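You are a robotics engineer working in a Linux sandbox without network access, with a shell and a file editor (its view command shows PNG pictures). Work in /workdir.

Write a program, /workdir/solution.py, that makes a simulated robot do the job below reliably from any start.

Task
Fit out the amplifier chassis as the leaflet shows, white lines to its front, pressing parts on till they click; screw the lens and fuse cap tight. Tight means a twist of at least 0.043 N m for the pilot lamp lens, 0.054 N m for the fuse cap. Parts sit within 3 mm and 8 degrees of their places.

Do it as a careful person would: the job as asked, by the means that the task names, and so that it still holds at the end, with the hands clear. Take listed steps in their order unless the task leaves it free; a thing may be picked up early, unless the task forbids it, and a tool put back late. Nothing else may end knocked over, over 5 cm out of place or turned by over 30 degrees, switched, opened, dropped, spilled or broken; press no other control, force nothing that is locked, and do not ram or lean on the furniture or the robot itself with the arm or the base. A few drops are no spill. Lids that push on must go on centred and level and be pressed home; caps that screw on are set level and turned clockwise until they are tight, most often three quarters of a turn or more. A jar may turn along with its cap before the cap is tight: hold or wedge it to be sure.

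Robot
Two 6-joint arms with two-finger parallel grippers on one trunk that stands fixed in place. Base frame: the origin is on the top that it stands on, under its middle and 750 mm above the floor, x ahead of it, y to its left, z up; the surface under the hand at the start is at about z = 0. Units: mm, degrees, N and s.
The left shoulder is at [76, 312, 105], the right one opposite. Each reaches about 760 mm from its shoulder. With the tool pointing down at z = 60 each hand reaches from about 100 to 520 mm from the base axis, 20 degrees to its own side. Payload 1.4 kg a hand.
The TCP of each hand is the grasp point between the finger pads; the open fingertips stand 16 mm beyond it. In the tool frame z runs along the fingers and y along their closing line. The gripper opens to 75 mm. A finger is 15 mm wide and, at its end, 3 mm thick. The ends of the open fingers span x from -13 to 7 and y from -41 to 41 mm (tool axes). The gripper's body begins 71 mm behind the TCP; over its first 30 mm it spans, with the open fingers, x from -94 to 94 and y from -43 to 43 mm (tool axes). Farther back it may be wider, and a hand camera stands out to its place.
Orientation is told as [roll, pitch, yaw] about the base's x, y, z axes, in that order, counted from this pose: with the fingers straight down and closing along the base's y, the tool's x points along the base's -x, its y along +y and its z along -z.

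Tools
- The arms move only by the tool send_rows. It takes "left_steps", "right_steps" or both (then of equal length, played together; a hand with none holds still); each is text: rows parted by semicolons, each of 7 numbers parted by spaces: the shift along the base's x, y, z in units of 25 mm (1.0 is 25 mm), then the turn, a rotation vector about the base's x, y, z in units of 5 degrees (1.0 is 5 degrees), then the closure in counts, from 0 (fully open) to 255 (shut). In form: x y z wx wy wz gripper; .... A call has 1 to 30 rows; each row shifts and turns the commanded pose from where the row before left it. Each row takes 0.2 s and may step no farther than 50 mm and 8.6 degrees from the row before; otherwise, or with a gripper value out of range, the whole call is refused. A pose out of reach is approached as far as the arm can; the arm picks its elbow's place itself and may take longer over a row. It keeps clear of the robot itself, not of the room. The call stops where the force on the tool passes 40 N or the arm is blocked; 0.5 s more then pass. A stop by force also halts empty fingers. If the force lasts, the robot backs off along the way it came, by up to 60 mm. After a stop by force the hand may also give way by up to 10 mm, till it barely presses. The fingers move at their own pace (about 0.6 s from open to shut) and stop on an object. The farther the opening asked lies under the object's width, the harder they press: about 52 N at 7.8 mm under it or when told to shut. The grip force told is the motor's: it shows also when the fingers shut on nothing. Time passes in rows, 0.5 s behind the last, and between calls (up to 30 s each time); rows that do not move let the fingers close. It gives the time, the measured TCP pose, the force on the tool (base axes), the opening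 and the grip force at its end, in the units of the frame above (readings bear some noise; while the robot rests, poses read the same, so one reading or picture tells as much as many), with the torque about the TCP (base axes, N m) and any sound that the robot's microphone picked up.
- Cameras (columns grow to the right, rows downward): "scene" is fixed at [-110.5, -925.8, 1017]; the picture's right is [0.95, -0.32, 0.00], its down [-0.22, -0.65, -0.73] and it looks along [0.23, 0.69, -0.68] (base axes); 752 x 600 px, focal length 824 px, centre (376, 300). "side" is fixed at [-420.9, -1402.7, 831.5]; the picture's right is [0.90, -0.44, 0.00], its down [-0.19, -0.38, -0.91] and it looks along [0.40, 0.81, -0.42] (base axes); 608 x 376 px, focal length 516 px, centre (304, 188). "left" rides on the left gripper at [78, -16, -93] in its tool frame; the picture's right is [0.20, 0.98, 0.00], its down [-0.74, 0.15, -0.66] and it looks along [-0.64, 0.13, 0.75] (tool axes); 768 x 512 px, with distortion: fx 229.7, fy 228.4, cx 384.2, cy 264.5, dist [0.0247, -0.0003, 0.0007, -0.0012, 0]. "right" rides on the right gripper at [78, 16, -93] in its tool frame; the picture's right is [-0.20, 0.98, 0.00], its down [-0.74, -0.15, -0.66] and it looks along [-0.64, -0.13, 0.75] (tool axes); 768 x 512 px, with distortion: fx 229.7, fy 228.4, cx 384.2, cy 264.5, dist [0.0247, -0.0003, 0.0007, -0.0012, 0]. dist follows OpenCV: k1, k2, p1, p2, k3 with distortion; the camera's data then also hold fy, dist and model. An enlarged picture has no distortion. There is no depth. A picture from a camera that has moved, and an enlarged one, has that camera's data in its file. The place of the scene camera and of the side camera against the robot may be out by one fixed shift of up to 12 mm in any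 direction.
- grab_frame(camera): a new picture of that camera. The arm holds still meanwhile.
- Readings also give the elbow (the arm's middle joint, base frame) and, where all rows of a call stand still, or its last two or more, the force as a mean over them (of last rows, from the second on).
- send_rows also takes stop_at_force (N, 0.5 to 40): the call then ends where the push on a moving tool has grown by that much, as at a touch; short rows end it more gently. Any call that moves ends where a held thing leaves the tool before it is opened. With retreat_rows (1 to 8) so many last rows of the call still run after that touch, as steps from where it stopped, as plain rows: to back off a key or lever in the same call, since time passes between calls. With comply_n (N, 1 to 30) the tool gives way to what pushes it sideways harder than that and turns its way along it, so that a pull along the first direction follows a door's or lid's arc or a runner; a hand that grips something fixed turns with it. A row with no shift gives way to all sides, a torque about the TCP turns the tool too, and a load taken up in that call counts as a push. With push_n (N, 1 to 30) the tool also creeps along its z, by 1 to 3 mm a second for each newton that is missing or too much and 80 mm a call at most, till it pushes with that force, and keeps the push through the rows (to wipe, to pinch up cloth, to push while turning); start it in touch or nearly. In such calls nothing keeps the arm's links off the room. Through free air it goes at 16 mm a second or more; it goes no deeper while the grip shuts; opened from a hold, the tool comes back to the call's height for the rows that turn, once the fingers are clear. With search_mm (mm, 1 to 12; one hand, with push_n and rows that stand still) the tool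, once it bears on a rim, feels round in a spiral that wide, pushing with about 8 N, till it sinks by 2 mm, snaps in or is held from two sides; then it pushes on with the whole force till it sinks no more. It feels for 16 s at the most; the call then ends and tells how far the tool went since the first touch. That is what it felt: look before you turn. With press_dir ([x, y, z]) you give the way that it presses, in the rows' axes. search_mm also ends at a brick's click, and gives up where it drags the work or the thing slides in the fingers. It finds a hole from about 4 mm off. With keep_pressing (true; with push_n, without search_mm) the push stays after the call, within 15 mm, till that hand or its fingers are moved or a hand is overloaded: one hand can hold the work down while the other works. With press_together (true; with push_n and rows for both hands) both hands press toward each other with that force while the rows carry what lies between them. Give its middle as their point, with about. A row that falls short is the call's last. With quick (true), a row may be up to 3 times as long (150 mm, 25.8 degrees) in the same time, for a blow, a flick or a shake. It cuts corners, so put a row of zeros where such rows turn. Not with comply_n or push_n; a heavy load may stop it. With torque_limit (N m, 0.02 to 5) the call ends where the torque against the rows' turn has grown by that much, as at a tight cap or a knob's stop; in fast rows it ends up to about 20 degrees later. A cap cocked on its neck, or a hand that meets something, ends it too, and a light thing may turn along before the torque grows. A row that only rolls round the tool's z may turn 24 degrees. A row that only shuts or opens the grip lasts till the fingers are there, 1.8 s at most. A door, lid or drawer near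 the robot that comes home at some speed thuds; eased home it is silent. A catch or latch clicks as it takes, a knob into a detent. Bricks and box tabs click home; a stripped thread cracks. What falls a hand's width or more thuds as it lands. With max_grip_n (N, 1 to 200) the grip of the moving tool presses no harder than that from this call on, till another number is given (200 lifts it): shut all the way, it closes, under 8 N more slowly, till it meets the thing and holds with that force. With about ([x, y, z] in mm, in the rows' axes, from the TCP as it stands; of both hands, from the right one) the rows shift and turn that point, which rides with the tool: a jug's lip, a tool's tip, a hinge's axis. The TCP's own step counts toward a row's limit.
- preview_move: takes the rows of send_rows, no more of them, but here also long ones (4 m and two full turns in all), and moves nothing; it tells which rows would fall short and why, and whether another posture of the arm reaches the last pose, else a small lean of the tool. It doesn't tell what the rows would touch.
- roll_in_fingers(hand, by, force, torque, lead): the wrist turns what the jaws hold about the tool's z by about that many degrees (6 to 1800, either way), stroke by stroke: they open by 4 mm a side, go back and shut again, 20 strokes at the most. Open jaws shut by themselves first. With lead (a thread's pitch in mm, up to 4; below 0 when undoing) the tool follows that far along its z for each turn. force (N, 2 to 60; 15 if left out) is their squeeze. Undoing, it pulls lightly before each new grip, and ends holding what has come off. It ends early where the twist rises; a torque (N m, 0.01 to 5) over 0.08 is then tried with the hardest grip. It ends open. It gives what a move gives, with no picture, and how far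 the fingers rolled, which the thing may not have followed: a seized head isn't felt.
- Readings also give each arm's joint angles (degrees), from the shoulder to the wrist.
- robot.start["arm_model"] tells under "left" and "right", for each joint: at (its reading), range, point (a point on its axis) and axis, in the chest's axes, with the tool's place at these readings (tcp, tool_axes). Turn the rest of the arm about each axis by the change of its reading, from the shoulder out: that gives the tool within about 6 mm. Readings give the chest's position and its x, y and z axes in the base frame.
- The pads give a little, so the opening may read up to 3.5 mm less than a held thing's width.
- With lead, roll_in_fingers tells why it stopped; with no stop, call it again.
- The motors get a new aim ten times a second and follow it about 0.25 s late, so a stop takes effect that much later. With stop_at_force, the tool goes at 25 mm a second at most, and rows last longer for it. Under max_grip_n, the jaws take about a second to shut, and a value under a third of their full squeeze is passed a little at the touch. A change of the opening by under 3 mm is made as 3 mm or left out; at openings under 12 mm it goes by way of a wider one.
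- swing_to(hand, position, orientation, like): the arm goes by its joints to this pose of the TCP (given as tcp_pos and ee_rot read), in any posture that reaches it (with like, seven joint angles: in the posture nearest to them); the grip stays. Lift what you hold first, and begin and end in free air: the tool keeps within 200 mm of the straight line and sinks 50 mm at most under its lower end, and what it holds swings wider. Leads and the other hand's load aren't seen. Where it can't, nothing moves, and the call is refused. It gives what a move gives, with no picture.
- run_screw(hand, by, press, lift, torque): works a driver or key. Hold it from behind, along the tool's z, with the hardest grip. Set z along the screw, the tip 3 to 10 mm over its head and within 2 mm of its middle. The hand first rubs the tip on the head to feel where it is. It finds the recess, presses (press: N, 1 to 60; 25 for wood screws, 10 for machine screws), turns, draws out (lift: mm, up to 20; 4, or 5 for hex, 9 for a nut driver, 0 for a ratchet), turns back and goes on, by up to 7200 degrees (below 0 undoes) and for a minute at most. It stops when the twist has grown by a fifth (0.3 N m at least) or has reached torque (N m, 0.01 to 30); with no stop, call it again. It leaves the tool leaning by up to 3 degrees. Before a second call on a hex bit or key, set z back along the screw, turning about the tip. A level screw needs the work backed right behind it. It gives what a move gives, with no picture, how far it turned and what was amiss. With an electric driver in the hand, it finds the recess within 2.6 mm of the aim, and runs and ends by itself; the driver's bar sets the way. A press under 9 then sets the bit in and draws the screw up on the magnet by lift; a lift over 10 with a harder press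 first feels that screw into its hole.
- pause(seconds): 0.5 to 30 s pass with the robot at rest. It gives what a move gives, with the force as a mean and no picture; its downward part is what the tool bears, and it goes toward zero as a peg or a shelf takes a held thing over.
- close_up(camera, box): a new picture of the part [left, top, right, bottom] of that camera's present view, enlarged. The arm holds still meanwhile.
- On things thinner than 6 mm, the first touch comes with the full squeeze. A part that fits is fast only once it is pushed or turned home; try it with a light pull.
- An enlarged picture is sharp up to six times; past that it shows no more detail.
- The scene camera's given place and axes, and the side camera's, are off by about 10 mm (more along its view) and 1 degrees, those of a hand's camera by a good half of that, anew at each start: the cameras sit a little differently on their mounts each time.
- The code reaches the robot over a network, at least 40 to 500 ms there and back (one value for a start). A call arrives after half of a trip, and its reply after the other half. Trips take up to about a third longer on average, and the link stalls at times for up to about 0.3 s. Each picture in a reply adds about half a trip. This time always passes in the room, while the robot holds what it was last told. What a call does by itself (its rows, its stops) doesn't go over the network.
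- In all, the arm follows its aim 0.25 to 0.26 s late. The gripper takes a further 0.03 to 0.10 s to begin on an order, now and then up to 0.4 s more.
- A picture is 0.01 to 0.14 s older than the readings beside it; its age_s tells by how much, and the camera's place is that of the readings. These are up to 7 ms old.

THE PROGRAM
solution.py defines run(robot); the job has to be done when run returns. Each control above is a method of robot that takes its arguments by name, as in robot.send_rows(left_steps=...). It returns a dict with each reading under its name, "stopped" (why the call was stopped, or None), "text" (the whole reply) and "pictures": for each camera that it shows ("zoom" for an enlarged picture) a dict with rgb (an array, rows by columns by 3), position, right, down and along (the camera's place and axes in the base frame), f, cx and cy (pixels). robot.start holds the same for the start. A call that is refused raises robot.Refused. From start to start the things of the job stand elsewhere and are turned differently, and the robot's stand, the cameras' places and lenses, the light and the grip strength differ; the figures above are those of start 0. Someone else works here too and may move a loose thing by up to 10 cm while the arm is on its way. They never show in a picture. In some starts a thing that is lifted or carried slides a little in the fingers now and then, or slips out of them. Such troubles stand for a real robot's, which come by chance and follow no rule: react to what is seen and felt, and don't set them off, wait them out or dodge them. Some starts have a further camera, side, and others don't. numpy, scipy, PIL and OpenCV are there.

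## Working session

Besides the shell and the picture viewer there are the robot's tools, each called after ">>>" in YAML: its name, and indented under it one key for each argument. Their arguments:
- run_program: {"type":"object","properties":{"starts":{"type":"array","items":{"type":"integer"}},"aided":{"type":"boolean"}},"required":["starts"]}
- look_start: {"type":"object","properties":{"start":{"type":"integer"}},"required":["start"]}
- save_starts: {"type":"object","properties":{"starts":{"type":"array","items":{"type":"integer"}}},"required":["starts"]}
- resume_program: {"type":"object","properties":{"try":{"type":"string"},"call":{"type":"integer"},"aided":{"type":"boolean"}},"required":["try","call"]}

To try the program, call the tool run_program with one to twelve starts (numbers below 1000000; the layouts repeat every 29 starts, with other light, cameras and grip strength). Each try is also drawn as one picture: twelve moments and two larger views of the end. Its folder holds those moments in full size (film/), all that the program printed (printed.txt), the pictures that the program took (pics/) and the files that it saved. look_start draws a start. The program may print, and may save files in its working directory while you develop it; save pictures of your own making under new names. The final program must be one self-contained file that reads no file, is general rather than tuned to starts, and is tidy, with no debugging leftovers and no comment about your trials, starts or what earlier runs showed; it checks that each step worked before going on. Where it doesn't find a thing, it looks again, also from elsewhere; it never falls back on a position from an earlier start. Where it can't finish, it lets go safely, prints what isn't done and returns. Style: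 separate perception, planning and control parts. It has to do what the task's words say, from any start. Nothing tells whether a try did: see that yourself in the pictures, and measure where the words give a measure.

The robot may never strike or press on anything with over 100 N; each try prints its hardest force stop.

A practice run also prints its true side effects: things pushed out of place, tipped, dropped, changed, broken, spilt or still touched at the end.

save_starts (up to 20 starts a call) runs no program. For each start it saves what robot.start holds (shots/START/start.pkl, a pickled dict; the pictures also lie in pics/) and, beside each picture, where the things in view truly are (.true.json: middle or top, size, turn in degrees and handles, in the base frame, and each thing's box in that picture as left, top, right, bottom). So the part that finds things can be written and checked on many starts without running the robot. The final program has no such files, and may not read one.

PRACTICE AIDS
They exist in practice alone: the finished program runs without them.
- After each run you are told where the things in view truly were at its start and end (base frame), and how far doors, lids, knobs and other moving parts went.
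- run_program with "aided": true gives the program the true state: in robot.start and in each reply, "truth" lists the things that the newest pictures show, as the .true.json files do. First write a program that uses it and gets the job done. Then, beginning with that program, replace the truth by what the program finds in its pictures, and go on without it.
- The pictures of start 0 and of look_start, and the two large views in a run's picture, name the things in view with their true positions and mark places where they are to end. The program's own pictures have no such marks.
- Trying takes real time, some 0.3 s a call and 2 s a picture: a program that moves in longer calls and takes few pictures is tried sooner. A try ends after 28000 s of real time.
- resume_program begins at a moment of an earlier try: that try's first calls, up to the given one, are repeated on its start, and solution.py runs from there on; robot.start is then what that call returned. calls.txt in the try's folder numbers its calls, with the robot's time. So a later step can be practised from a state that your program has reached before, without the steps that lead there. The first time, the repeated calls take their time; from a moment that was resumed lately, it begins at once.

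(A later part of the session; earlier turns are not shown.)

>>> run_program:
  starts: [279,308,284,291,295,299,305,306,307,316,312,296]
  aided: true

```text
start 279: the program ran to its end; ended at 1661 s after 1048 calls; force stops 0; side effects: none; picture: runs/033_start279/film.png
truly, at the start (base frame, mm): mains fuse middle [217.0, 397.0, 25.0], turned -90.0 degrees; power tube middle [331.0, 517.0, 51.0], turned -65.0 degrees; power tube middle [254.0, 574.0, 25.0], turned 3.0 degrees; rectifier tube middle [331.0, 575.0, 56.0], turned -75.0 degrees; filter capacitor middle [331.0, 459.0, 46.0], turned -110.0 degrees; preamp tube middle [207.0, 435.0, 19.0], turned -42.0 degrees; preamp tube middle [220.0, 516.0, 19.0], turned 17.0 degrees; preamp tube middle [309.0, 397.0, 37.0], turned 137.0 degrees; tube shield middle [339.0, -185.0, 41.0], turned -90.0 degrees; tube shield middle [339.0, -237.0, 41.0], turned -90.0 degrees; tube shield middle [366.0, -307.0, 18.0], turned 111.0 degrees; fuse cap middle [188.0, -131.0, 22.0], turned -105.0 degrees; amplifier knob middle [323.0, -88.0, 18.0], turned -13.0 degrees; amplifier knob middle [228.0, -155.0, 18.0], turned -13.0 degrees; amplifier knob middle [223.0, -229.0, 18.0], turned -94.0 degrees; amplifier knob middle [271.0, -182.0, 18.0], turned -65.0 degrees
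truly, at the end (base frame, mm): power tube middle [310.0, 290.0, 99.0], turned -90.0 degrees; power tube middle [310.0, 228.0, 99.0], turned -88.0 degrees; rectifier tube middle [310.0, 166.0, 104.0], turned -90.0 degrees; filter capacitor middle [254.0, 146.0, 95.0], turned -90.0 degrees; preamp tube middle [256.0, 211.0, 88.0], turned -56.0 degrees; preamp tube middle [256.0, 263.0, 88.0], turned -123.0 degrees; tube shield middle [256.0, 315.0, 91.0], turned -29.0 degrees; tube shield middle [256.0, 263.0, 91.0], turned -44.0 degrees; tube shield middle [256.0, 211.0, 91.0], turned 7.0 degrees; fuse cap middle [200.0, -10.0, 83.0], turned 64.0 degrees; pilot lamp lens middle [200.0, 55.0, 67.0], turned -158.0 degrees; amplifier knob middle [200.0, 123.0, 71.0], turned -93.0 degrees; amplifier knob middle [200.0, 267.0, 71.0], turned -89.0 degrees; amplifier knob middle [200.0, 171.0, 71.0], turned -92.0 degrees; amplifier knob middle [200.0, 219.0, 71.0], turned -89.0 degrees; amplifier knob middle [200.0, 315.0, 71.0], turned -90.0 degrees
LEFT [] cpu 164 mem 337 real 3574

start 308: the program ran to its end; ended at 1848 s after 997 calls; force stops 0; side effects: none; picture: runs/033_start308/film.png
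truly, at the start (base frame, mm): mains fuse middle [217.0, 397.0, 25.0], turned -90.0 degrees; power tube middle [331.0, 517.0, 51.0], turned -65.0 degrees; power tube middle [254.0, 574.0, 25.0], turned 3.0 degrees; rectifier tube middle [331.0, 575.0, 56.0], turned -75.0 degrees; filter capacitor middle [331.0, 459.0, 46.0], turned -110.0 degrees; preamp tube middle [207.0, 435.0, 19.0], turned -42.0 degrees; preamp tube middle [220.0, 516.0, 19.0], turned 17.0 degrees; preamp tube middle [309.0, 397.0, 37.0], turned 137.0 degrees; tube shield middle [339.0, -185.0, 41.0], turned -90.0 degrees; tube shield middle [339.0, -237.0, 41.0], turned -90.0 degrees; tube shield middle [366.0, -307.0, 18.0], turned 111.0 degrees; fuse cap middle [188.0, -131.0, 22.0], turned -105.0 degrees; pilot lamp lens middle [263.0, -88.0, 17.0], turned -40.0 degrees; amplifier knob middle [323.0, -88.0, 18.0], turned -13.0 degrees; amplifier knob middle [228.0, -155.0, 18.0], turned -13.0 degrees; amplifier knob middle [223.0, -229.0, 18.0], turned -94.0 degrees
truly, at the end (base frame, mm): power tube middle [310.0, 290.0, 99.0], turned -90.0 degrees; power tube middle [310.0, 228.0, 99.0], turned -90.0 degrees; rectifier tube middle [310.0, 166.0, 104.0], turned -90.0 degrees; filter capacitor middle [254.0, 146.0, 95.0], turned -90.0 degrees; preamp tube middle [256.0, 211.0, 88.0], turned -80.0 degrees; preamp tube middle [256.0, 263.0, 88.0], turned -93.0 degrees; tube shield middle [256.0, 315.0, 91.0], turned -29.0 degrees; tube shield middle [256.0, 263.0, 91.0], turned -44.0 degrees; tube shield middle [256.0, 211.0, 91.0], turned -25.0 degrees; fuse cap middle [200.0, -10.0, 83.0], turned 77.0 degrees; pilot lamp lens middle [200.0, 55.0, 67.0], turned -155.0 degrees;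 amplifier knob middle [200.0, 123.0, 71.0], turned -89.0 degrees; amplifier knob middle [200.0, 267.0, 71.0], turned -89.0 degrees; amplifier knob middle [200.0, 171.0, 71.0], turned -89.0 degrees; amplifier knob middle [200.0, 219.0, 71.0], turned -90.0 degrees; amplifier knob middle [200.0, 315.0, 71.0], turned -87.0 degrees
LEFT [] cpu 172 mem 337 real 3763

start 284: the program ran to its end; ended at 1935 s after 1109 calls; force stops 0; side effects: none; picture: runs/033_start284/film.png
truly, at the start (base frame, mm): mains fuse middle [217.0, 397.0, 25.0], turned -90.0 degrees; power tube middle [424.0, 591.0, 15.0], turned -155.0 degrees; power tube middle [219.0, 499.0, 25.0], turned -134.0 degrees; rectifier tube middle [291.0, 575.0, 25.0], turned 84.0 degrees; filter capacitor middle [331.0, 459.0, 46.0], turned -110.0 degrees; preamp tube middle [212.0, 449.0, 19.0], turned -85.0 degrees; preamp tube middle [229.0, 554.0, 19.0], turned -107.0 degrees; preamp tube middle [326.0, 403.0, 37.0], turned -34.0 degrees; tube shield middle [224.0, -245.0, 21.0], turned 163.0 degrees; tube shield middle [339.0, -237.0, 41.0], turned -90.0 degrees; tube shield middle [345.0, -308.0, 21.0], turned 124.0 degrees; fuse cap middle [192.0, -194.0, 22.0], turned -119.0 degrees; pilot lamp lens middle [339.0, -134.0, 17.0], turned -90.0 degrees; amplifier knob middle [305.0, -80.0, 18.0], turned -77.0 degrees; amplifier knob middle [276.0, -145.0, 18.0], turned -125.0 degrees; amplifier knob middle [325.0, -183.0, 18.0], turned -42.0 degrees
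truly, at the end (base frame, mm): power tube middle [310.0, 228.0, 99.0], turned -91.0 degrees; power tube middle [310.0, 290.0, 99.0], turned -90.0 degrees; rectifier tube middle [310.0, 166.0, 104.0], turned -89.0 degrees; filter capacitor middle [254.0, 146.0, 95.0], turned -89.0 degrees; preamp tube middle [256.0, 211.0, 88.0], turned 130.0 degrees; tube shield middle [256.0, 263.0, 91.0], turned -179.0 degrees; tube shield middle [256.0, 315.0, 91.0], turned -14.0 degrees; tube shield middle [256.0, 211.0, 91.0], turned 45.0 degrees; fuse cap middle [200.0, -10.0, 83.0], turned 71.0 degrees; pilot lamp lens middle [200.0, 55.0, 67.0], turned -56.0 degrees; amplifier knob middle [200.0, 123.0, 71.0], turned -90.0 degrees; amplifier knob middle [200.0, 267.0, 71.0], turned -90.0 degrees; amplifier knob middle [200.0, 219.0, 71.0], turned -90.0 degrees; amplifier knob middle [200.0, 171.0, 71.0], turned -90.0 degrees; amplifier knob middle [200.0, 315.0, 71.0], turned -89.0 degrees; letter middle [268.0, -400.0, 2.0], turned -178.0 degrees
LEFT [] cpu 348 mem 337 real 3793

start 291: the program ran to its end; ended at 1530 s after 898 calls; force stops 0; side effects: none; picture: runs/033_start291/film.png
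truly, at the start (base frame, mm): mains fuse middle [217.0, 447.0, 25.0], turned -90.0 degrees; power tube middle [295.0, 509.0, 49.0], turned -126.0 degrees; power tube middle [331.0, 451.0, 51.0], turned -120.0 degrees; rectifier tube middle [288.0, 590.0, 53.0], turned 134.0 degrees; filter capacitor middle [277.0, 728.0, 16.0], turned -87.0 degrees; preamp tube middle [221.0, 623.0, 19.0], turned 156.0 degrees; preamp tube middle [196.0, 553.0, 19.0], turned -146.0 degrees; preamp tube middle [355.0, 695.0, 10.0], turned 80.0 degrees; tube shield middle [334.0, -151.0, 21.0], turned -172.0 degrees; tube shield middle [280.0, -143.0, 21.0], turned -95.0 degrees; tube shield middle [168.0, -179.0, 21.0], turned -9.0 degrees; fuse cap middle [211.0, -68.0, 22.0], turned -177.0 degrees; pilot lamp lens middle [339.0, -84.0, 17.0], turned -90.0 degrees; amplifier knob middle [265.0, -71.0, 18.0], turned -28.0 degrees; amplifier knob middle [224.0, -108.0, 18.0], turned 91.0 degrees; amplifier knob middle [258.0, -193.0, 18.0], turned 93.0 degrees
truly, at the end (base frame, mm): power tube middle [310.0, 278.0, 99.0], turned -91.0 degrees; power tube middle [310.0, 340.0, 99.0], turned -91.0 degrees; rectifier tube middle [310.0, 216.0, 104.0], turned -89.0 degrees; filter capacitor middle [254.0, 196.0, 95.0], turned -92.0 degrees; preamp tube middle [256.0, 365.0, 88.0], turned 56.0 degrees; preamp tube middle [256.0, 313.0, 88.0], turned -39.0 degrees; preamp tube middle [256.0, 261.0, 88.0], turned -151.0 degrees; tube shield middle [256.0, 261.0, 91.0], turned 168.0 degrees; tube shield middle [256.0, 365.0, 91.0], turned -88.0 degrees; tube shield middle [256.0, 313.0, 91.0], turned -58.0 degrees; fuse cap middle [200.0, 40.0, 83.0], turned 177.0 degrees; pilot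 lamp lens middle [200.0, 105.0, 67.0], turned -17.0 degrees; amplifier knob middle [200.0, 173.0, 71.0], turned -90.0 degrees; amplifier knob middle [200.0, 317.0, 71.0], turned -90.0 degrees; amplifier knob middle [200.0, 269.0, 71.0], turned -90.0 degrees; amplifier knob middle [200.0, 221.0, 71.0], turned -90.0 degrees
LEFT [] cpu 131 mem 325 real 3100

start 295: the program ran to its end; ended at 1573 s after 994 calls; force stops 0; side effects: none; picture: runs/033_start295/film.png
truly, at the start (base frame, mm): mains fuse middle [217.0, 447.0, 25.0], turned -90.0 degrees; power tube middle [283.0, 622.0, 24.0], turned -143.0 degrees; power tube middle [296.0, 441.0, 49.0], turned -17.0 degrees; rectifier tube middle [420.0, 685.0, 15.0], turned -165.0 degrees; filter capacitor middle [428.0, 552.0, 16.0], turned 178.0 degrees; preamp tube middle [241.0, 595.0, 19.0], turned -19.0 degrees; preamp tube middle [203.0, 527.0, 19.0], turned -116.0 degrees; preamp tube middle [221.0, 646.0, 19.0], turned 118.0 degrees; tube shield middle [339.0, -135.0, 41.0], turned -90.0 degrees; tube shield middle [327.0, -195.0, 21.0], turned -6.0 degrees; tube shield middle [152.0, -195.0, 21.0], turned -59.0 degrees; fuse cap middle [138.0, 93.0, 22.0], turned -142.0 degrees; pilot lamp lens middle [325.0, -29.0, 17.0], turned -62.0 degrees; amplifier knob middle [222.0, -89.0, 18.0], turned -125.0 degrees; amplifier knob middle [333.0, -81.0, 18.0], turned 85.0 degrees; amplifier knob middle [276.0, -143.0, 18.0], turned -80.0 degrees
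truly, at the end (base frame, mm): power tube middle [310.0, 278.0, 99.0], turned -89.0 degrees; power tube middle [310.0, 340.0, 99.0], turned -91.0 degrees; rectifier tube middle [310.0, 216.0, 104.0], turned -91.0 degrees; filter capacitor middle [254.0, 196.0, 95.0], turned -91.0 degrees; preamp tube middle [256.0, 365.0, 88.0], turned -109.0 degrees; tube shield middle [256.0, 365.0, 91.0], turned -150.0 degrees; tube shield middle [256.0, 313.0, 91.0], turned 178.0 degrees; tube shield middle [256.0, 261.0, 91.0], turned 180.0 degrees; fuse cap middle [200.0, 40.0, 83.0], turned 3.0 degrees; pilot lamp lens middle [200.0, 105.0, 67.0], turned 1.0 degrees; amplifier knob middle [200.0, 365.0, 71.0], turned -89.0 degrees; amplifier knob middle [200.0, 317.0, 71.0], turned -88.0 degrees; amplifier knob middle [200.0, 269.0, 71.0], turned -89.0 degrees; amplifier knob middle [200.0, 221.0, 71.0], turned -89.0 degrees; amplifier knob middle [200.0, 173.0, 71.0], turned -90.0 degrees; letter middle [265.0, -349.0, 2.0], turned -177.0 degrees
LEFT [] cpu 157 mem 331 real 3117

start 299: the program ran to its end; ended at 1635 s after 978 calls; force stops 0; side effects: none; picture: runs/033_start299/film.png
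truly, at the start (base frame, mm): power tube middle [223.0, 648.0, 25.0], turned -31.0 degrees; power tube middle [293.0, 450.0, 49.0], turned 34.0 degrees; rectifier tube middle [298.0, 670.0, 22.0], turned 67.0 degrees; filter capacitor middle [272.0, 604.0, 25.0], turned -131.0 degrees; preamp tube middle [210.0, 587.0, 19.0], turned 49.0 degrees; preamp tube middle [381.0, 419.0, 10.0], turned -39.0 degrees; tube shield middle [339.0, -135.0, 41.0], turned -90.0 degrees; tube shield middle [339.0, -187.0, 41.0], turned -90.0 degrees; tube shield middle [298.0, -250.0, 21.0], turned -156.0 degrees; fuse cap middle [155.0, -28.0, 22.0], turned -154.0 degrees; pilot lamp lens middle [339.0, -84.0, 17.0], turned -90.0 degrees; amplifier knob middle [276.0, -47.0, 18.0], turned -70.0 degrees; amplifier knob middle [250.0, -98.0, 18.0], turned -39.0 degrees; amplifier knob middle [276.0, -143.0, 18.0], turned -80.0 degrees; amplifier knob middle [235.0, -156.0, 18.0], turned 89.0 degrees; amplifier knob middle [176.0, -161.0, 18.0], turned -152.0 degrees
truly, at the end (base frame, mm): power tube middle [310.0, 278.0, 99.0], turned -88.0 degrees; power tube middle [310.0, 340.0, 99.0], turned -89.0 degrees; rectifier tube middle [310.0, 216.0, 104.0], turned -89.0 degrees; filter capacitor middle [254.0, 196.0, 95.0], turned -90.0 degrees; preamp tube middle [256.0, 365.0, 88.0], turned 108.0 degrees; preamp tube middle [256.0, 261.0, 88.0], turned -142.0 degrees; tube shield middle [256.0, 365.0, 91.0], turned -45.0 degrees; tube shield middle [256.0, 313.0, 91.0], turned 15.0 degrees; tube shield middle [256.0, 261.0, 91.0], turned 49.0 degrees; fuse cap middle [200.0, 40.0, 83.0], turned -21.0 degrees; pilot lamp lens middle [200.0, 105.0, 67.0], turned -2.0 degrees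; amplifier knob middle [200.0, 365.0, 71.0], turned -89.0 degrees; amplifier knob middle [200.0, 269.0, 71.0], turned -90.0 degrees; amplifier knob middle [200.0, 221.0, 71.0], turned -90.0 degrees; amplifier knob middle [200.0, 317.0, 71.0], turned -90.0 degrees; amplifier knob middle [200.0, 173.0, 71.0], turned -91.0 degrees
LEFT [] cpu 157 mem 335 real 3293

start 305: the program ran to its end; ended at 2052 s after 1048 calls; force stops 0; side effects: none; picture: runs/033_start305/film.png
truly, at the start (base frame, mm): power tube middle [331.0, 417.0, 51.0], turned -65.0 degrees; power tube middle [226.0, 477.0, 25.0], turned -164.0 degrees; rectifier tube middle [230.0, 363.0, 24.0], turned -35.0 degrees; filter capacitor middle [201.0, 426.0, 25.0], turned 127.0 degrees; preamp tube middle [296.0, 364.0, 19.0], turned -179.0 degrees; preamp tube middle [282.0, 467.0, 19.0], turned -122.0 degrees; preamp tube middle [270.0, 302.0, 42.0], turned -90.0 degrees; tube shield middle [283.0, -291.0, 21.0], turned -156.0 degrees; tube shield middle [331.0, -364.0, 21.0], turned -99.0 degrees; tube shield middle [185.0, -289.0, 21.0], turned -133.0 degrees; fuse cap middle [154.0, -199.0, 22.0], turned -165.0 degrees; pilot lamp lens middle [339.0, -234.0, 17.0], turned -90.0 degrees; amplifier knob middle [328.0, -183.0, 18.0], turned 107.0 degrees; amplifier knob middle [224.0, -179.0, 18.0], turned -25.0 degrees; amplifier knob middle [225.0, -341.0, 18.0], turned -120.0 degrees; amplifier knob middle [276.0, -341.0, 18.0], turned -50.0 degrees
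truly, at the end (base frame, mm): power tube middle [310.0, 190.0, 99.0], turned -91.0 degrees; power tube middle [310.0, 128.0, 99.0], turned -91.0 degrees; rectifier tube middle [310.0, 66.0, 104.0], turned -90.0 degrees; filter capacitor middle [254.0, 46.0, 95.0], turned -92.0 degrees; preamp tube middle [256.0, 111.0, 88.0], turned -72.0 degrees; preamp tube middle [256.0, 163.0, 88.0], turned 170.0 degrees; preamp tube middle [256.0, 215.0, 88.0], turned -45.0 degrees; tube shield middle [256.0, 215.0, 91.0], turned -14.0 degrees; tube shield middle [256.0, 163.0, 91.0], turned -77.0 degrees; tube shield middle [256.0, 111.0, 91.0], turned 118.0 degrees; fuse cap middle [200.0, -110.0, 83.0], turned -26.0 degrees; pilot lamp lens middle [200.0, -45.0, 67.0], turned 14.0 degrees; amplifier knob middle [200.0, 23.0, 71.0], turned -89.0 degrees; amplifier knob middle [200.0, 167.0, 71.0], turned -90.0 degrees; amplifier knob middle [200.0, 119.0, 71.0], turned -91.0 degrees; amplifier knob middle [200.0, 71.0, 71.0], turned -90.0 degrees
LEFT [] cpu 153 mem 339 real 4029

start 306: the program ran to its end; ended at 1634 s after 992 calls; force stops 0; side effects: none; picture: runs/033_start306/film.png
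truly, at the start (base frame, mm): mains fuse middle [217.0, 347.0, 25.0], turned -90.0 degrees; power tube middle [269.0, 608.0, 16.0], turned -111.0 degrees; power tube middle [331.0, 351.0, 51.0], turned -120.0 degrees; rectifier tube middle [207.0, 454.0, 25.0], turned -88.0 degrees; filter capacitor middle [331.0, 409.0, 46.0], turned -110.0 degrees; preamp tube middle [270.0, 452.0, 42.0], turned -90.0 degrees; preamp tube middle [346.0, 619.0, 10.0], turned -87.0 degrees; preamp tube middle [264.0, 507.0, 19.0], turned 83.0 degrees; tube shield middle [339.0, -235.0, 41.0], turned -90.0 degrees; tube shield middle [277.0, -241.0, 21.0], turned -86.0 degrees; tube shield middle [215.0, -231.0, 21.0], turned 127.0 degrees; fuse cap middle [148.0, -27.0, 22.0], turned -116.0 degrees; pilot lamp lens middle [339.0, -184.0, 17.0], turned -90.0 degrees; amplifier knob middle [225.0, -139.0, 18.0], turned -153.0 degrees; amplifier knob middle [276.0, -195.0, 18.0], turned -125.0 degrees; amplifier knob middle [276.0, -295.0, 18.0], turned -51.0 degrees
truly, at the end (base frame, mm): power tube middle [310.0, 178.0, 99.0], turned -90.0 degrees; power tube middle [310.0, 240.0, 99.0], turned -90.0 degrees; rectifier tube middle [310.0, 116.0, 104.0], turned -89.0 degrees; filter capacitor middle [254.0, 96.0, 95.0], turned -89.0 degrees; preamp tube middle [256.0, 265.0, 88.0], turned -45.0 degrees; preamp tube middle [256.0, 161.0, 88.0], turned -4.0 degrees; preamp tube middle [256.0, 213.0, 88.0], turned 138.0 degrees; tube shield middle [256.0, 265.0, 91.0], turned 0.0 degrees; tube shield middle [256.0, 161.0, 91.0], turned 136.0 degrees; tube shield middle [256.0, 213.0, 91.0], turned -93.0 degrees; fuse cap middle [200.0, -60.0, 83.0], turned 79.0 degrees; pilot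 lamp lens middle [200.0, 5.0, 67.0], turned 63.0 degrees; amplifier knob middle [200.0, 265.0, 71.0], turned -91.0 degrees; amplifier knob middle [200.0, 121.0, 71.0], turned -91.0 degrees; amplifier knob middle [200.0, 169.0, 71.0], turned -90.0 degrees; amplifier knob middle [200.0, 217.0, 71.0], turned -90.0 degrees
LEFT [] cpu 173 mem 327 real 3219

start 307: the program ran to its end; ended at 1960 s after 987 calls; force stops 0; side effects: none; picture: runs/033_start307/film.png
truly, at the start (base frame, mm): mains fuse middle [217.0, 347.0, 25.0], turned -90.0 degrees; power tube middle [247.0, 627.0, 15.0], turned -78.0 degrees; power tube middle [370.0, 348.0, 15.0], turned 13.0 degrees; rectifier tube middle [331.0, 525.0, 56.0], turned -75.0 degrees; filter capacitor middle [331.0, 409.0, 46.0], turned -110.0 degrees; preamp tube middle [270.0, 452.0, 42.0], turned -90.0 degrees; preamp tube middle [228.0, 407.0, 19.0], turned -24.0 degrees; preamp tube middle [249.0, 489.0, 19.0], turned 70.0 degrees; tube shield middle [339.0, -235.0, 41.0], turned -90.0 degrees; tube shield middle [339.0, -287.0, 41.0], turned -90.0 degrees; tube shield middle [161.0, -137.0, 21.0], turned -93.0 degrees; fuse cap middle [234.0, -352.0, 22.0], turned 150.0 degrees; pilot lamp lens middle [339.0, -184.0, 17.0], turned -90.0 degrees; amplifier knob middle [239.0, -152.0, 18.0], turned -164.0 degrees; amplifier knob middle [276.0, -195.0, 18.0], turned -125.0 degrees; amplifier knob middle [225.0, -243.0, 18.0], turned 64.0 degrees
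truly, at the end (base frame, mm): power tube middle [310.0, 240.0, 99.0], turned -90.0 degrees; power tube middle [310.0, 178.0, 99.0], turned -88.0 degrees; rectifier tube middle [310.0, 116.0, 104.0], turned -89.0 degrees; filter capacitor middle [254.0, 96.0, 95.0], turned -90.0 degrees; preamp tube middle [256.0, 265.0, 88.0], turned -45.0 degrees; preamp tube middle [256.0, 161.0, 88.0], turned 29.0 degrees; preamp tube middle [256.0, 213.0, 88.0], turned -57.0 degrees; tube shield middle [256.0, 265.0, 91.0], turned -137.0 degrees; tube shield middle [256.0, 213.0, 91.0], turned 136.0 degrees; tube shield middle [256.0, 161.0, 91.0], turned 120.0 degrees; fuse cap middle [200.0, -60.0, 83.0], turned -64.0 degrees; pilot lamp lens middle [200.0, 5.0, 67.0], turned -12.0 degrees; amplifier knob middle [200.0, 265.0, 71.0], turned -90.0 degrees; amplifier knob middle [200.0, 121.0, 71.0], turned -90.0 degrees; amplifier knob middle [200.0, 217.0, 71.0], turned -90.0 degrees; amplifier knob middle [200.0, 169.0, 71.0], turned -89.0 degrees
LEFT [] cpu 154 mem 345 real 3991

start 316: the program ran to its end; ended at 1739 s after 942 calls; force stops 0; side effects: none; picture: runs/033_start316/film.png
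truly, at the start (base frame, mm): mains fuse middle [217.0, 347.0, 25.0], turned -90.0 degrees; power tube middle [239.0, 482.0, 24.0], turned -56.0 degrees; power tube middle [331.0, 351.0, 51.0], turned -120.0 degrees; rectifier tube middle [388.0, 594.0, 15.0], turned 45.0 degrees; filter capacitor middle [331.0, 409.0, 46.0], turned -110.0 degrees; preamp tube middle [276.0, 534.0, 19.0], turned 175.0 degrees; preamp tube middle [300.0, 493.0, 19.0], turned 2.0 degrees; preamp tube middle [211.0, 409.0, 19.0], turned 56.0 degrees; tube shield middle [339.0, -235.0, 41.0], turned -90.0 degrees; tube shield middle [339.0, -287.0, 41.0], turned -90.0 degrees; tube shield middle [207.0, -177.0, 21.0], turned -63.0 degrees; fuse cap middle [190.0, -241.0, 22.0], turned -68.0 degrees; pilot lamp lens middle [339.0, -184.0, 17.0], turned -90.0 degrees; amplifier knob middle [276.0, -147.0, 18.0], turned -70.0 degrees; amplifier knob middle [276.0, -195.0, 18.0], turned -125.0 degrees; amplifier knob middle [276.0, -243.0, 18.0], turned -80.0 degrees
truly, at the end (base frame, mm): power tube middle [310.0, 178.0, 99.0], turned -90.0 degrees; power tube middle [310.0, 240.0, 99.0], turned -90.0 degrees; rectifier tube middle [310.0, 116.0, 104.0], turned -90.0 degrees; filter capacitor middle [254.0, 96.0, 95.0], turned -89.0 degrees; preamp tube middle [256.0, 213.0, 88.0], turned 109.0 degrees; preamp tube middle [256.0, 161.0, 88.0], turned -94.0 degrees; preamp tube middle [256.0, 265.0, 88.0], turned 101.0 degrees; tube shield middle [256.0, 265.0, 91.0], turned -103.0 degrees; tube shield middle [256.0, 213.0, 91.0], turned -119.0 degrees; tube shield middle [256.0, 161.0, 91.0], turned 136.0 degrees; fuse cap middle [200.0, -60.0, 83.0], turned 127.0 degrees;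 pilot lamp lens middle [200.0, 5.0, 67.0], turned -27.0 degrees; amplifier knob middle [200.0, 265.0, 71.0], turned -90.0 degrees; amplifier knob middle [200.0, 121.0, 71.0], turned -93.0 degrees; amplifier knob middle [200.0, 217.0, 71.0], turned -90.0 degrees; amplifier knob middle [200.0, 169.0, 71.0], turned -90.0 degrees
LEFT [] cpu 141 mem 335 real 3514

start 312: the program ran to its end; ended at 1436 s after 880 calls; force stops 0; side effects: none; picture: runs/033_start312/film.png
truly, at the start (base frame, mm): mains fuse middle [216.0, 446.0, 25.0], turned -98.0 degrees; power tube middle [379.0, 601.0, 15.0], turned 8.0 degrees; power tube middle [331.0, 451.0, 51.0], turned -120.0 degrees; rectifier tube middle [212.0, 524.0, 25.0], turned 58.0 degrees; filter capacitor middle [331.0, 509.0, 46.0], turned -110.0 degrees; preamp tube middle [253.0, 637.0, 19.0], turned -57.0 degrees; preamp tube middle [231.0, 588.0, 19.0], turned 92.0 degrees; preamp tube middle [231.0, 473.0, 23.0], turned 81.0 degrees; tube shield middle [226.0, -203.0, 21.0], turned 149.0 degrees; tube shield middle [339.0, -187.0, 41.0], turned -90.0 degrees; tube shield middle [193.0, -251.0, 21.0], turned -162.0 degrees; fuse cap middle [157.0, -50.0, 22.0], turned -7.0 degrees; pilot lamp lens middle [234.0, -82.0, 17.0], turned 122.0 degrees; amplifier knob middle [330.0, -79.0, 18.0], turned 131.0 degrees; amplifier knob middle [277.0, -118.0, 18.0], turned 64.0 degrees; amplifier knob middle [223.0, -139.0, 18.0], turned 48.0 degrees
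truly, at the end (base frame, mm): power tube middle [310.0, 278.0, 99.0], turned -92.0 degrees; power tube middle [310.0, 340.0, 99.0], turned -90.0 degrees; rectifier tube middle [310.0, 216.0, 104.0], turned -90.0 degrees; filter capacitor middle [254.0, 196.0, 95.0], turned -88.0 degrees; preamp tube middle [256.0, 261.0, 88.0], turned -10.0 degrees; preamp tube middle [256.0, 365.0, 88.0], turned -33.0 degrees; tube shield middle [256.0, 313.0, 91.0], turned -31.0 degrees; tube shield middle [256.0, 365.0, 91.0], turned 148.0 degrees; tube shield middle [256.0, 261.0, 91.0], turned 132.0 degrees; fuse cap middle [200.0, 40.0, 83.0], turned 36.0 degrees; pilot lamp lens middle [200.0, 105.0, 67.0], turned 50.0 degrees; amplifier knob middle [200.0, 365.0, 71.0], turned -88.0 degrees; amplifier knob middle [200.0, 317.0, 71.0], turned -90.0 degrees; amplifier knob middle [200.0, 269.0, 71.0], turned -90.0 degrees; amplifier knob middle [200.0, 221.0, 71.0], turned -89.0 degrees; amplifier knob middle [200.0, 173.0, 71.0], turned -89.0 degrees
LEFT [] cpu 129 mem 336 real 2854

start 296: the program ran to its end; ended at 1465 s after 862 calls; force stops 0; side effects: none; picture: runs/033_start296/film.png
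truly, at the start (base frame, mm): mains fuse middle [217.0, 447.0, 25.0], turned -90.0 degrees; power tube middle [413.0, 653.0, 15.0], turned 18.0 degrees; power tube middle [331.0, 451.0, 51.0], turned -120.0 degrees; rectifier tube middle [252.0, 623.0, 25.0], turned -41.0 degrees; filter capacitor middle [225.0, 537.0, 25.0], turned -17.0 degrees; preamp tube middle [270.0, 552.0, 42.0], turned -90.0 degrees; preamp tube middle [270.0, 502.0, 42.0], turned -90.0 degrees; preamp tube middle [270.0, 452.0, 42.0], turned -90.0 degrees; tube shield middle [290.0, -192.0, 21.0], turned 89.0 degrees; tube shield middle [339.0, -187.0, 41.0], turned -90.0 degrees; tube shield middle [284.0, -241.0, 21.0], turned -12.0 degrees; fuse cap middle [136.0, 14.0, 22.0], turned -135.0 degrees; pilot lamp lens middle [312.0, -25.0, 17.0], turned -46.0 degrees; amplifier knob middle [256.0, -29.0, 18.0], turned 167.0 degrees; amplifier knob middle [279.0, -75.0, 18.0], turned -71.0 degrees; amplifier knob middle [286.0, -144.0, 18.0], turned -42.0 degrees
truly, at the end (base frame, mm): power tube middle [310.0, 278.0, 99.0], turned -91.0 degrees; power tube middle [310.0, 340.0, 99.0], turned -90.0 degrees; rectifier tube middle [310.0, 216.0, 104.0], turned -89.0 degrees; filter capacitor middle [254.0, 196.0, 95.0], turned -89.0 degrees; tube shield middle [256.0, 261.0, 91.0], turned 133.0 degrees; tube shield middle [256.0, 365.0, 91.0], turned 1.0 degrees; tube shield middle [256.0, 313.0, 91.0], turned -165.0 degrees; fuse cap middle [200.0, 40.0, 83.0], turned -108.0 degrees; pilot lamp lens middle [200.0, 105.0, 67.0], turned 94.0 degrees; amplifier knob middle [200.0, 173.0, 71.0], turned -90.0 degrees; amplifier knob middle [200.0, 269.0, 71.0], turned -91.0 degrees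; amplifier knob middle [200.0, 317.0, 71.0], turned -92.0 degrees; amplifier knob middle [200.0, 221.0, 71.0], turned -89.0 degrees; amplifier knob middle [200.0, 365.0, 71.0], turned -88.0 degrees; letter middle [268.0, -350.0, 2.0], turned -178.0 degrees; letter middle [268.0, -350.0, 1.0], turned -180.0 degrees
LEFT [] cpu 135 mem 336 real 3040
```

```bash
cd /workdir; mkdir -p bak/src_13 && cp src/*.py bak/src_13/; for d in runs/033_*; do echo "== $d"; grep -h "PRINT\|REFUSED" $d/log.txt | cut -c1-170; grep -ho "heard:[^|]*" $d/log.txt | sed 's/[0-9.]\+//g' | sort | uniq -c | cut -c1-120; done
```

```text
== runs/033_start279
1048  1661 PRINT LEFT [] cpu 164 mem 337 real 3574
     15 heard: snap
== runs/033_start284
 166   351 PRINT power tube: the left arm finds no clear path
 585  1036 PRINT shield: the fingers met something on their way to the shield
1014  1756 PRINT black knob: a pose is out of the right arm's reach
1109  1934 PRINT LEFT [] cpu 348 mem 337 real 3793
     15 heard: snap
== runs/033_start291
 898  1530 PRINT LEFT [] cpu 131 mem 325 real 3100
     15 heard: snap
== runs/033_start295
 556   827 PRINT shield: the shield has left the fingers
 803  1261 PRINT red knob: the red knob has left the fingers
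 994  1572 PRINT LEFT [] cpu 157 mem 331 real 3117
     15 heard: snap
== runs/033_start296
 862  1465 PRINT LEFT [] cpu 135 mem 336 real 3040
     15 heard: snap
== runs/033_start299
 978  1635 PRINT LEFT [] cpu 157 mem 335 real 3293
     15 heard: snap
== runs/033_start305
1048  2052 PRINT LEFT [] cpu 153 mem 339 real 4029
     15 heard: snap
== runs/033_start306
 992  1634 PRINT LEFT [] cpu 173 mem 327 real 3219
     15 heard: snap
== runs/033_start307
 987  1960 PRINT LEFT [] cpu 154 mem 345 real 3991
     15 heard: snap
== runs/033_start308
 555   995 PRINT shield: the shield has left the fingers
 997  1848 PRINT LEFT [] cpu 172 mem 337 real 3763
     15 heard: snap
== runs/033_start312
 880  1436 PRINT LEFT [] cpu 129 mem 336 real 2854
     15 heard: snap
== runs/033_start316
 942  1739 PRINT LEFT [] cpu 141 mem 335 real 3514
     15 heard: snap
```

```bash
cd /workdir && for d in runs/033_*; do echo "== $d"; awk '/SEAT (pilot|fuse holder fuse cap)/{p=1; print $3,$4,$5,$6,$7} /SEAT shaft/{p=0} p&&/twist/{printf "%s/%s%s z%s Mz%s | ", $4,$6,($7=="True"?"S":""), $10, $15; } p&&/inplace/{print ""}' $d/log.txt | cut -c1-420; done 2>&1 | head -80
```

```text
== runs/033_start279
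SEAT pilot lamp pilot lamp
90/90 z62.3] MzMz0.04 | 96/95 z62.2] MzMz0.01 | 96/96 z61.7] MzMz0.02 | 96/96 z61.5] MzMz0.01 | 96/96 z61.2] Mz] | 96/96 z60.6] MzMz0.07 | 96/96 z60.7] MzMz0.04 | 96/96 z60.4] MzMz0.04 | 96/96 z60.1] MzMz0.03 | 96/95 z59.6] MzMz0.00 | 96/96 z59.4] MzMz0.01 | 96/59S z59.9] MzMz-0.05 | 36/2S z59.9] Mz] | 
SEAT fuse holder fuse cap
192/19S z75.4] MzMz0.00 | 174/174 z74.6] MzMz0.04 | 198/198 z73.2] MzMz-0.01 | 198/197 z73. Mz1.7] | 198/198 z71.8] Mz] | 198/197 z71.2] MzMz0.03 | 198/112S z70.7] MzMz-0.03 | 84/2S z70.5] Mz] | 
== runs/033_start284
SEAT pilot lamp pilot lamp
96/96 z61.4] Mz] | 96/96 z60.6] MzMz0.02 | 96/96 z60.2] MzMz0.06 | 96/96 z60. Mz0.7] | 96/96 z60. Mz-0.4] | 96/96 z59.9] MzMz-0.02 | 96/96 z59.3] MzMz0.02 | 96/95 z59.5] Mz] | 96/96 z59.2] MzMz0.00 | 96/96 z59.2] MzMz0.01 | 96/96 z59.4] MzMz0.01 | 96/32S z59.8] MzMz0.04 | 66/2S z59.9] MzMz0.04 | 
SEAT fuse holder fuse cap
168/6S z74.2] MzMz0.03 | 162/161 z73.4] MzMz0.01 | 168/167 z72.2] MzMz0.01 | 168/167 z71.5] MzMz0.02 | 168/167 z70.8] MzMz0.02 | 168/168 z70.2] MzMz0.03 | 168/167 z70.1] MzMz0.03 | 168/83S z70.2] Mz] | 84/1S z70.2] MzMz-0.01 | 
== runs/033_start291
SEAT pilot lamp pilot lamp
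96/97 z61.1] MzMz0.05 | 96/96 z62.1] MzMz0.06 | 96/96 z61.9] MzMz0.04 | 96/96 z61.7] MzMz-0.01 | 96/96 z61.3] MzMz0.05 | 96/96 z61.5] MzMz0.03 | 96/96 z60.9] MzMz0.00 | 96/96 z60.5] MzMz-0.01 | 96/96 z60.3] MzMz0.01 | 96/96 z60.3] MzMz0.02 | 96/96 z60.1] MzMz0.03 | 96/26S z59.7] MzMz0.07 | 72/2S z59.7] MzMz0.00 | 
SEAT fuse holder fuse cap
120/120 z74.7] MzMz0.03 | 132/132 z73.8] MzMz0.07 | 132/132 z73.2] MzMz0.05 | 132/132 z73.2] Mz] | 132/132 z72.2] MzMz0.06 | 132/132 z71.8] MzMz0.00 | 132/132 z71.4] Mz] | 132/132 z70.9] MzMz-0.01 | 132/38S z70.4] MzMz-0.02 | 96/2S z70.3] MzMz-0.05 | 
== runs/033_start295
SEAT pilot lamp pilot lamp
102/102 z61.4] MzMz0.02 | 102/102 z61.2] MzMz0.03 | 102/102 z60.8] MzMz0.02 | 102/102 z60.5] MzMz0.03 | 102/101 z60.9] MzMz0.02 | 102/102 z60. Mz2. | 102/102 z59.7] MzMz0.03 | 102/101 z59.6] MzMz0.05 | 102/101 z59.1] MzMz0.00 | 102/101 z59.3] MzMz0.02 | 102/72S z59.2] MzMz0.00 | 30/2S z59.3] MzMz0.02 | 
SEAT fuse holder fuse cap
228/227 z73.7] MzMz0.02 | 234/234 z72.5] MzMz0.03 | 234/233 z72. Mz1.5] | 234/234 z70.8] MzMz0.02 | 234/152S z70.6] Mz] | 84/3S z70.6] MzMz-0.04 | 
== runs/033_start296
SEAT pilot lamp pilot lamp
108/108 z61.7] MzMz-0.02 | 108/108 z61. Mz2.6] | 108/108 z61.1] MzMz0.02 | 108/108 z60.4] Mz] | 108/108 z60.5] MzMz0.03 | 108/33S z60.4] MzMz-0.02 | 72/72 z60.7] MzMz0.04 | 108/107 z59.9] MzMz0.00 | 108/108 z59.5] MzMz0.05 | 108/55S z59.6] MzMz-0.02 | 54/25S z59.7] MzMz-0.02 | 24/24 z59.3] MzMz0.04 | 108/46S z59.3] MzMz-0.02 | 60/25S z59.3] MzMz-0.05 | 36/35 z59.5] MzMz0.04 | 108/20S z59.4] MzMz-0.01 | 84/1S z59.4] M
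SEAT fuse holder fuse cap
132/132 z74.4] MzMz0.00 | 144/144 z73.5] MzMz0.03 | 144/144 z73. Mz2.9] | 144/144 z72.5] MzMz0.01 | 144/143 z71.9] Mz] | 144/144 z71.2] MzMz0.00 | 144/143 z70.8] MzMz0.03 | 144/90S z70.3] Mz] | 54/3S z70.2] MzMz-0.05 | 
== runs/033_start299
SEAT pilot lamp pilot lamp
96/95 z61.7] Mz] | 102/102 z61.2] MzMz-0.01 | 102/101 z61.] MzMz0.02 | 102/102 z60.7] MzMz-0.02 | 102/101 z60.4] MzMz0.04 | 102/102 z60.3] MzMz0.00 | 102/102 z60. Mz2.6] | 102/102 z60. Mz2.2] | 102/101 z59.6] MzMz0.00 | 102/102 z59.2] MzMz-0.02 | 102/77S z59.3] Mz] | 24/2S z59.2] Mz] | 
SEAT fuse holder fuse cap
228/228 z74.3] MzMz0.04 | 234/234 z73.3] MzMz0.05 | 234/234 z72.3] MzMz0.05 | 234/234 z71.7] MzMz0.05 | 234/155S z70.8] Mz] | 78/2S z70.8] MzMz-0.01 | 
== runs/033_start305
SEAT pilot lamp pilot lamp
108/108 z62.1] MzMz0.05 | 108/108 z61.6] MzMz0.04 | 108/108 z61. Mz2.6] | 108/108 z61. Mz2.2] | 108/108 z60.7] MzMz0.06 | 108/108 z60.3] MzMz0.06 | 108/108 z60.2] MzMz0.04 | 108/108 z59.8] MzMz0.03 | 108/108 z59.4] MzMz0.03 | 108/107 z59.7] MzMz0.07 | 108/11S z59.4] MzMz-0.02 | 96/10S z59.4] MzMz-0.05 | 
SEAT fuse holder fuse cap
132/26S z74.3] MzMz-0.01 | 108/108 z73.8] MzMz0.00 | 138/138 z73.1] MzMz0.00 | 138/138 z72.7] MzMz0.03 | 138/137 z72.2] MzMz0.05 | 138/138 z71.5] Mz] | 138/138 z70.7] MzMz0.01 | 138/138 z70.3] MzMz0.02 | 138/137S z70.4] MzMz0.07 | 138/1S z70.4] MzMz-0.05 | 138/4S z70.5] MzMz0.01 | 
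== runs/033_start306
SEAT pilot lamp pilot lamp
90/89 z61. Mz0.5] | 96/96 z60.7] MzMz0.07 | 96/95 z60.6] MzMz0.04 | 96/96 z59.9] Mz] | 96/95 z60.5] MzMz-0.04 | 96/96 z59.8] MzMz0.03 | 96/95 z59.6] MzMz0.04 | 96/96 z59.2] MzMz0.03 | 96/95 z59.2] MzMz0.02 | 96/95 z59.1] MzMz0.00 | 96/96 z59.2] MzMz0.04 | 96/51S z59.3] MzMz-0.05 | 42/3S z59.4] Mz] | 
SEAT fuse holder fuse cap
234/16S z74.3] MzMz-0.01 | 216/215 z73.5] MzMz0.01 | 240/240 z72.1] MzMz0.04 | 240/240 z71.2] MzMz-0.01 | 240/240 z70.3] Mz] | 240/130S z70. Mz0.1] | 108/3S z70. Mz-0.2] | 
== runs/033_start307
SEAT pilot lamp pilot lamp
108/108 z61.4] Mz] | 108/108 z61.3] MzMz0.04 | 108/107 z60.7] MzMz0.03 | 108/108 z60.6] MzMz0.03 | 108/107 z60.3] MzMz-0.05 | 108/107 z59.9] Mz] | 108/107 z60.2] MzMz0.05 | 108/108 z59.4] MzMz0.04 | 108/108 z59.3] Mz] | 108/43S z59.4] MzMz0.02 | 66/62S z59.6] MzMz-0.04 | 108/19S z59.4] MzMz-0.01 | 90/2S z59.5] MzMz-0.04 | 
SEAT fuse holder fuse cap
228/228 z73.4] MzMz0.01 | 234/234 z72.6] MzMz-0.01 | 234/234 z71.5] MzMz0.00 | 234/234 z70.5] Mz] | 234/152S z70.2] MzMz-0.01 | 84/1S z70.2] MzMz-0.04 | 
== runs/033_start308
SEAT pilot lamp pilot lamp
96/95 z62.1] MzMz0.00 | 96/95 z61.6] MzMz0.03 | 96/96 z61.2] MzMz0.01 | 96/95 z61.3] MzMz0.03 | 96/96 z60.9] MzMz-0.01 | 96/96 z60.8] MzMz0.03 | 96/96 z60.6] MzMz0.01 | 96/96 z60.3] MzMz0.01 | 96/96 z60.2] Mz] | 96/95 z60. Mz1.2] | 96/95 z59.5] MzMz0.02 | 96/27S z59.2] MzMz0.06 | 72/3S z59.2] MzMz-0.01 | 
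SEAT fuse holder fuse cap
228/6S z75.2] MzMz-0.02 | 222/222 z73.9] MzMz0.01 | 234/233 z72.1] MzMz0.03 | 234/234 z71.3] MzMz0.01 | 234/233 z70.7] MzMz0.03 | 234/148S z70. Mz-0.7] | 84/1S z70. Mz0.1] | 
== runs/033_start312
SEAT pilot lamp pilot lamp
96/96 z60.6] MzMz0.01 | 102/102 z60.4] MzMz0.01 | 102/102 z59.7] MzMz0.01 | 102/102 z59.5] MzMz0.02 | 102/102 z59.4] MzMz0.02 | 102/101 z59.2] MzMz0.06 | 102/102 z59. Mz0.7] | 102/102 z59.2] Mz] | 102/102 z58.9] MzMz0.06 | 102/102 z59.1] MzMz0.01 | 102/68S z59.4] Mz] | 36/2S z59.4] MzMz-0.05 | 
SEAT fuse holder fuse cap
234/42S z75. Mz0.4] | 192/192 z74. Mz3.9] | 240/240 z72.1] MzMz0.05 | 240/240 z71.3] MzMz0.02 | 240/240 z70.9] MzMz0.06 | 240/128S z70. Mz0.4] | 108/2S z70. Mz0.3] | 
== runs/033_start316
SEAT pilot lamp pilot lamp
108/108 z60.8] MzMz0.06 | 108/108 z61.2] MzMz0.03 | 108/108 z60.6] Mz] | 108/108 z60.5] MzMz0.05 | 108/108 z60. Mz0.9] | 108/108 z59.6] MzMz0.04 | 108/108 z59.8] MzMz0.02 | 108/108 z59.1] MzMz0.03 | 108/108 z58.9] Mz] | 108/106S z59. Mz-0.3] | 108/3S z59.4] MzMz-0.02 | 108/2S z59.4] MzMz-0.05 | 
SEAT fuse holder fuse cap
234/233 z73.7] MzMz-0.02 | 240/240 z72.5] MzMz0.02 | 240/239 z71.2] MzMz0.00 | 240/240 z70.4] MzMz0.03 | 240/129S z70.4] MzMz0.00 | 108/2S z70.5] MzMz0.04 | 
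```

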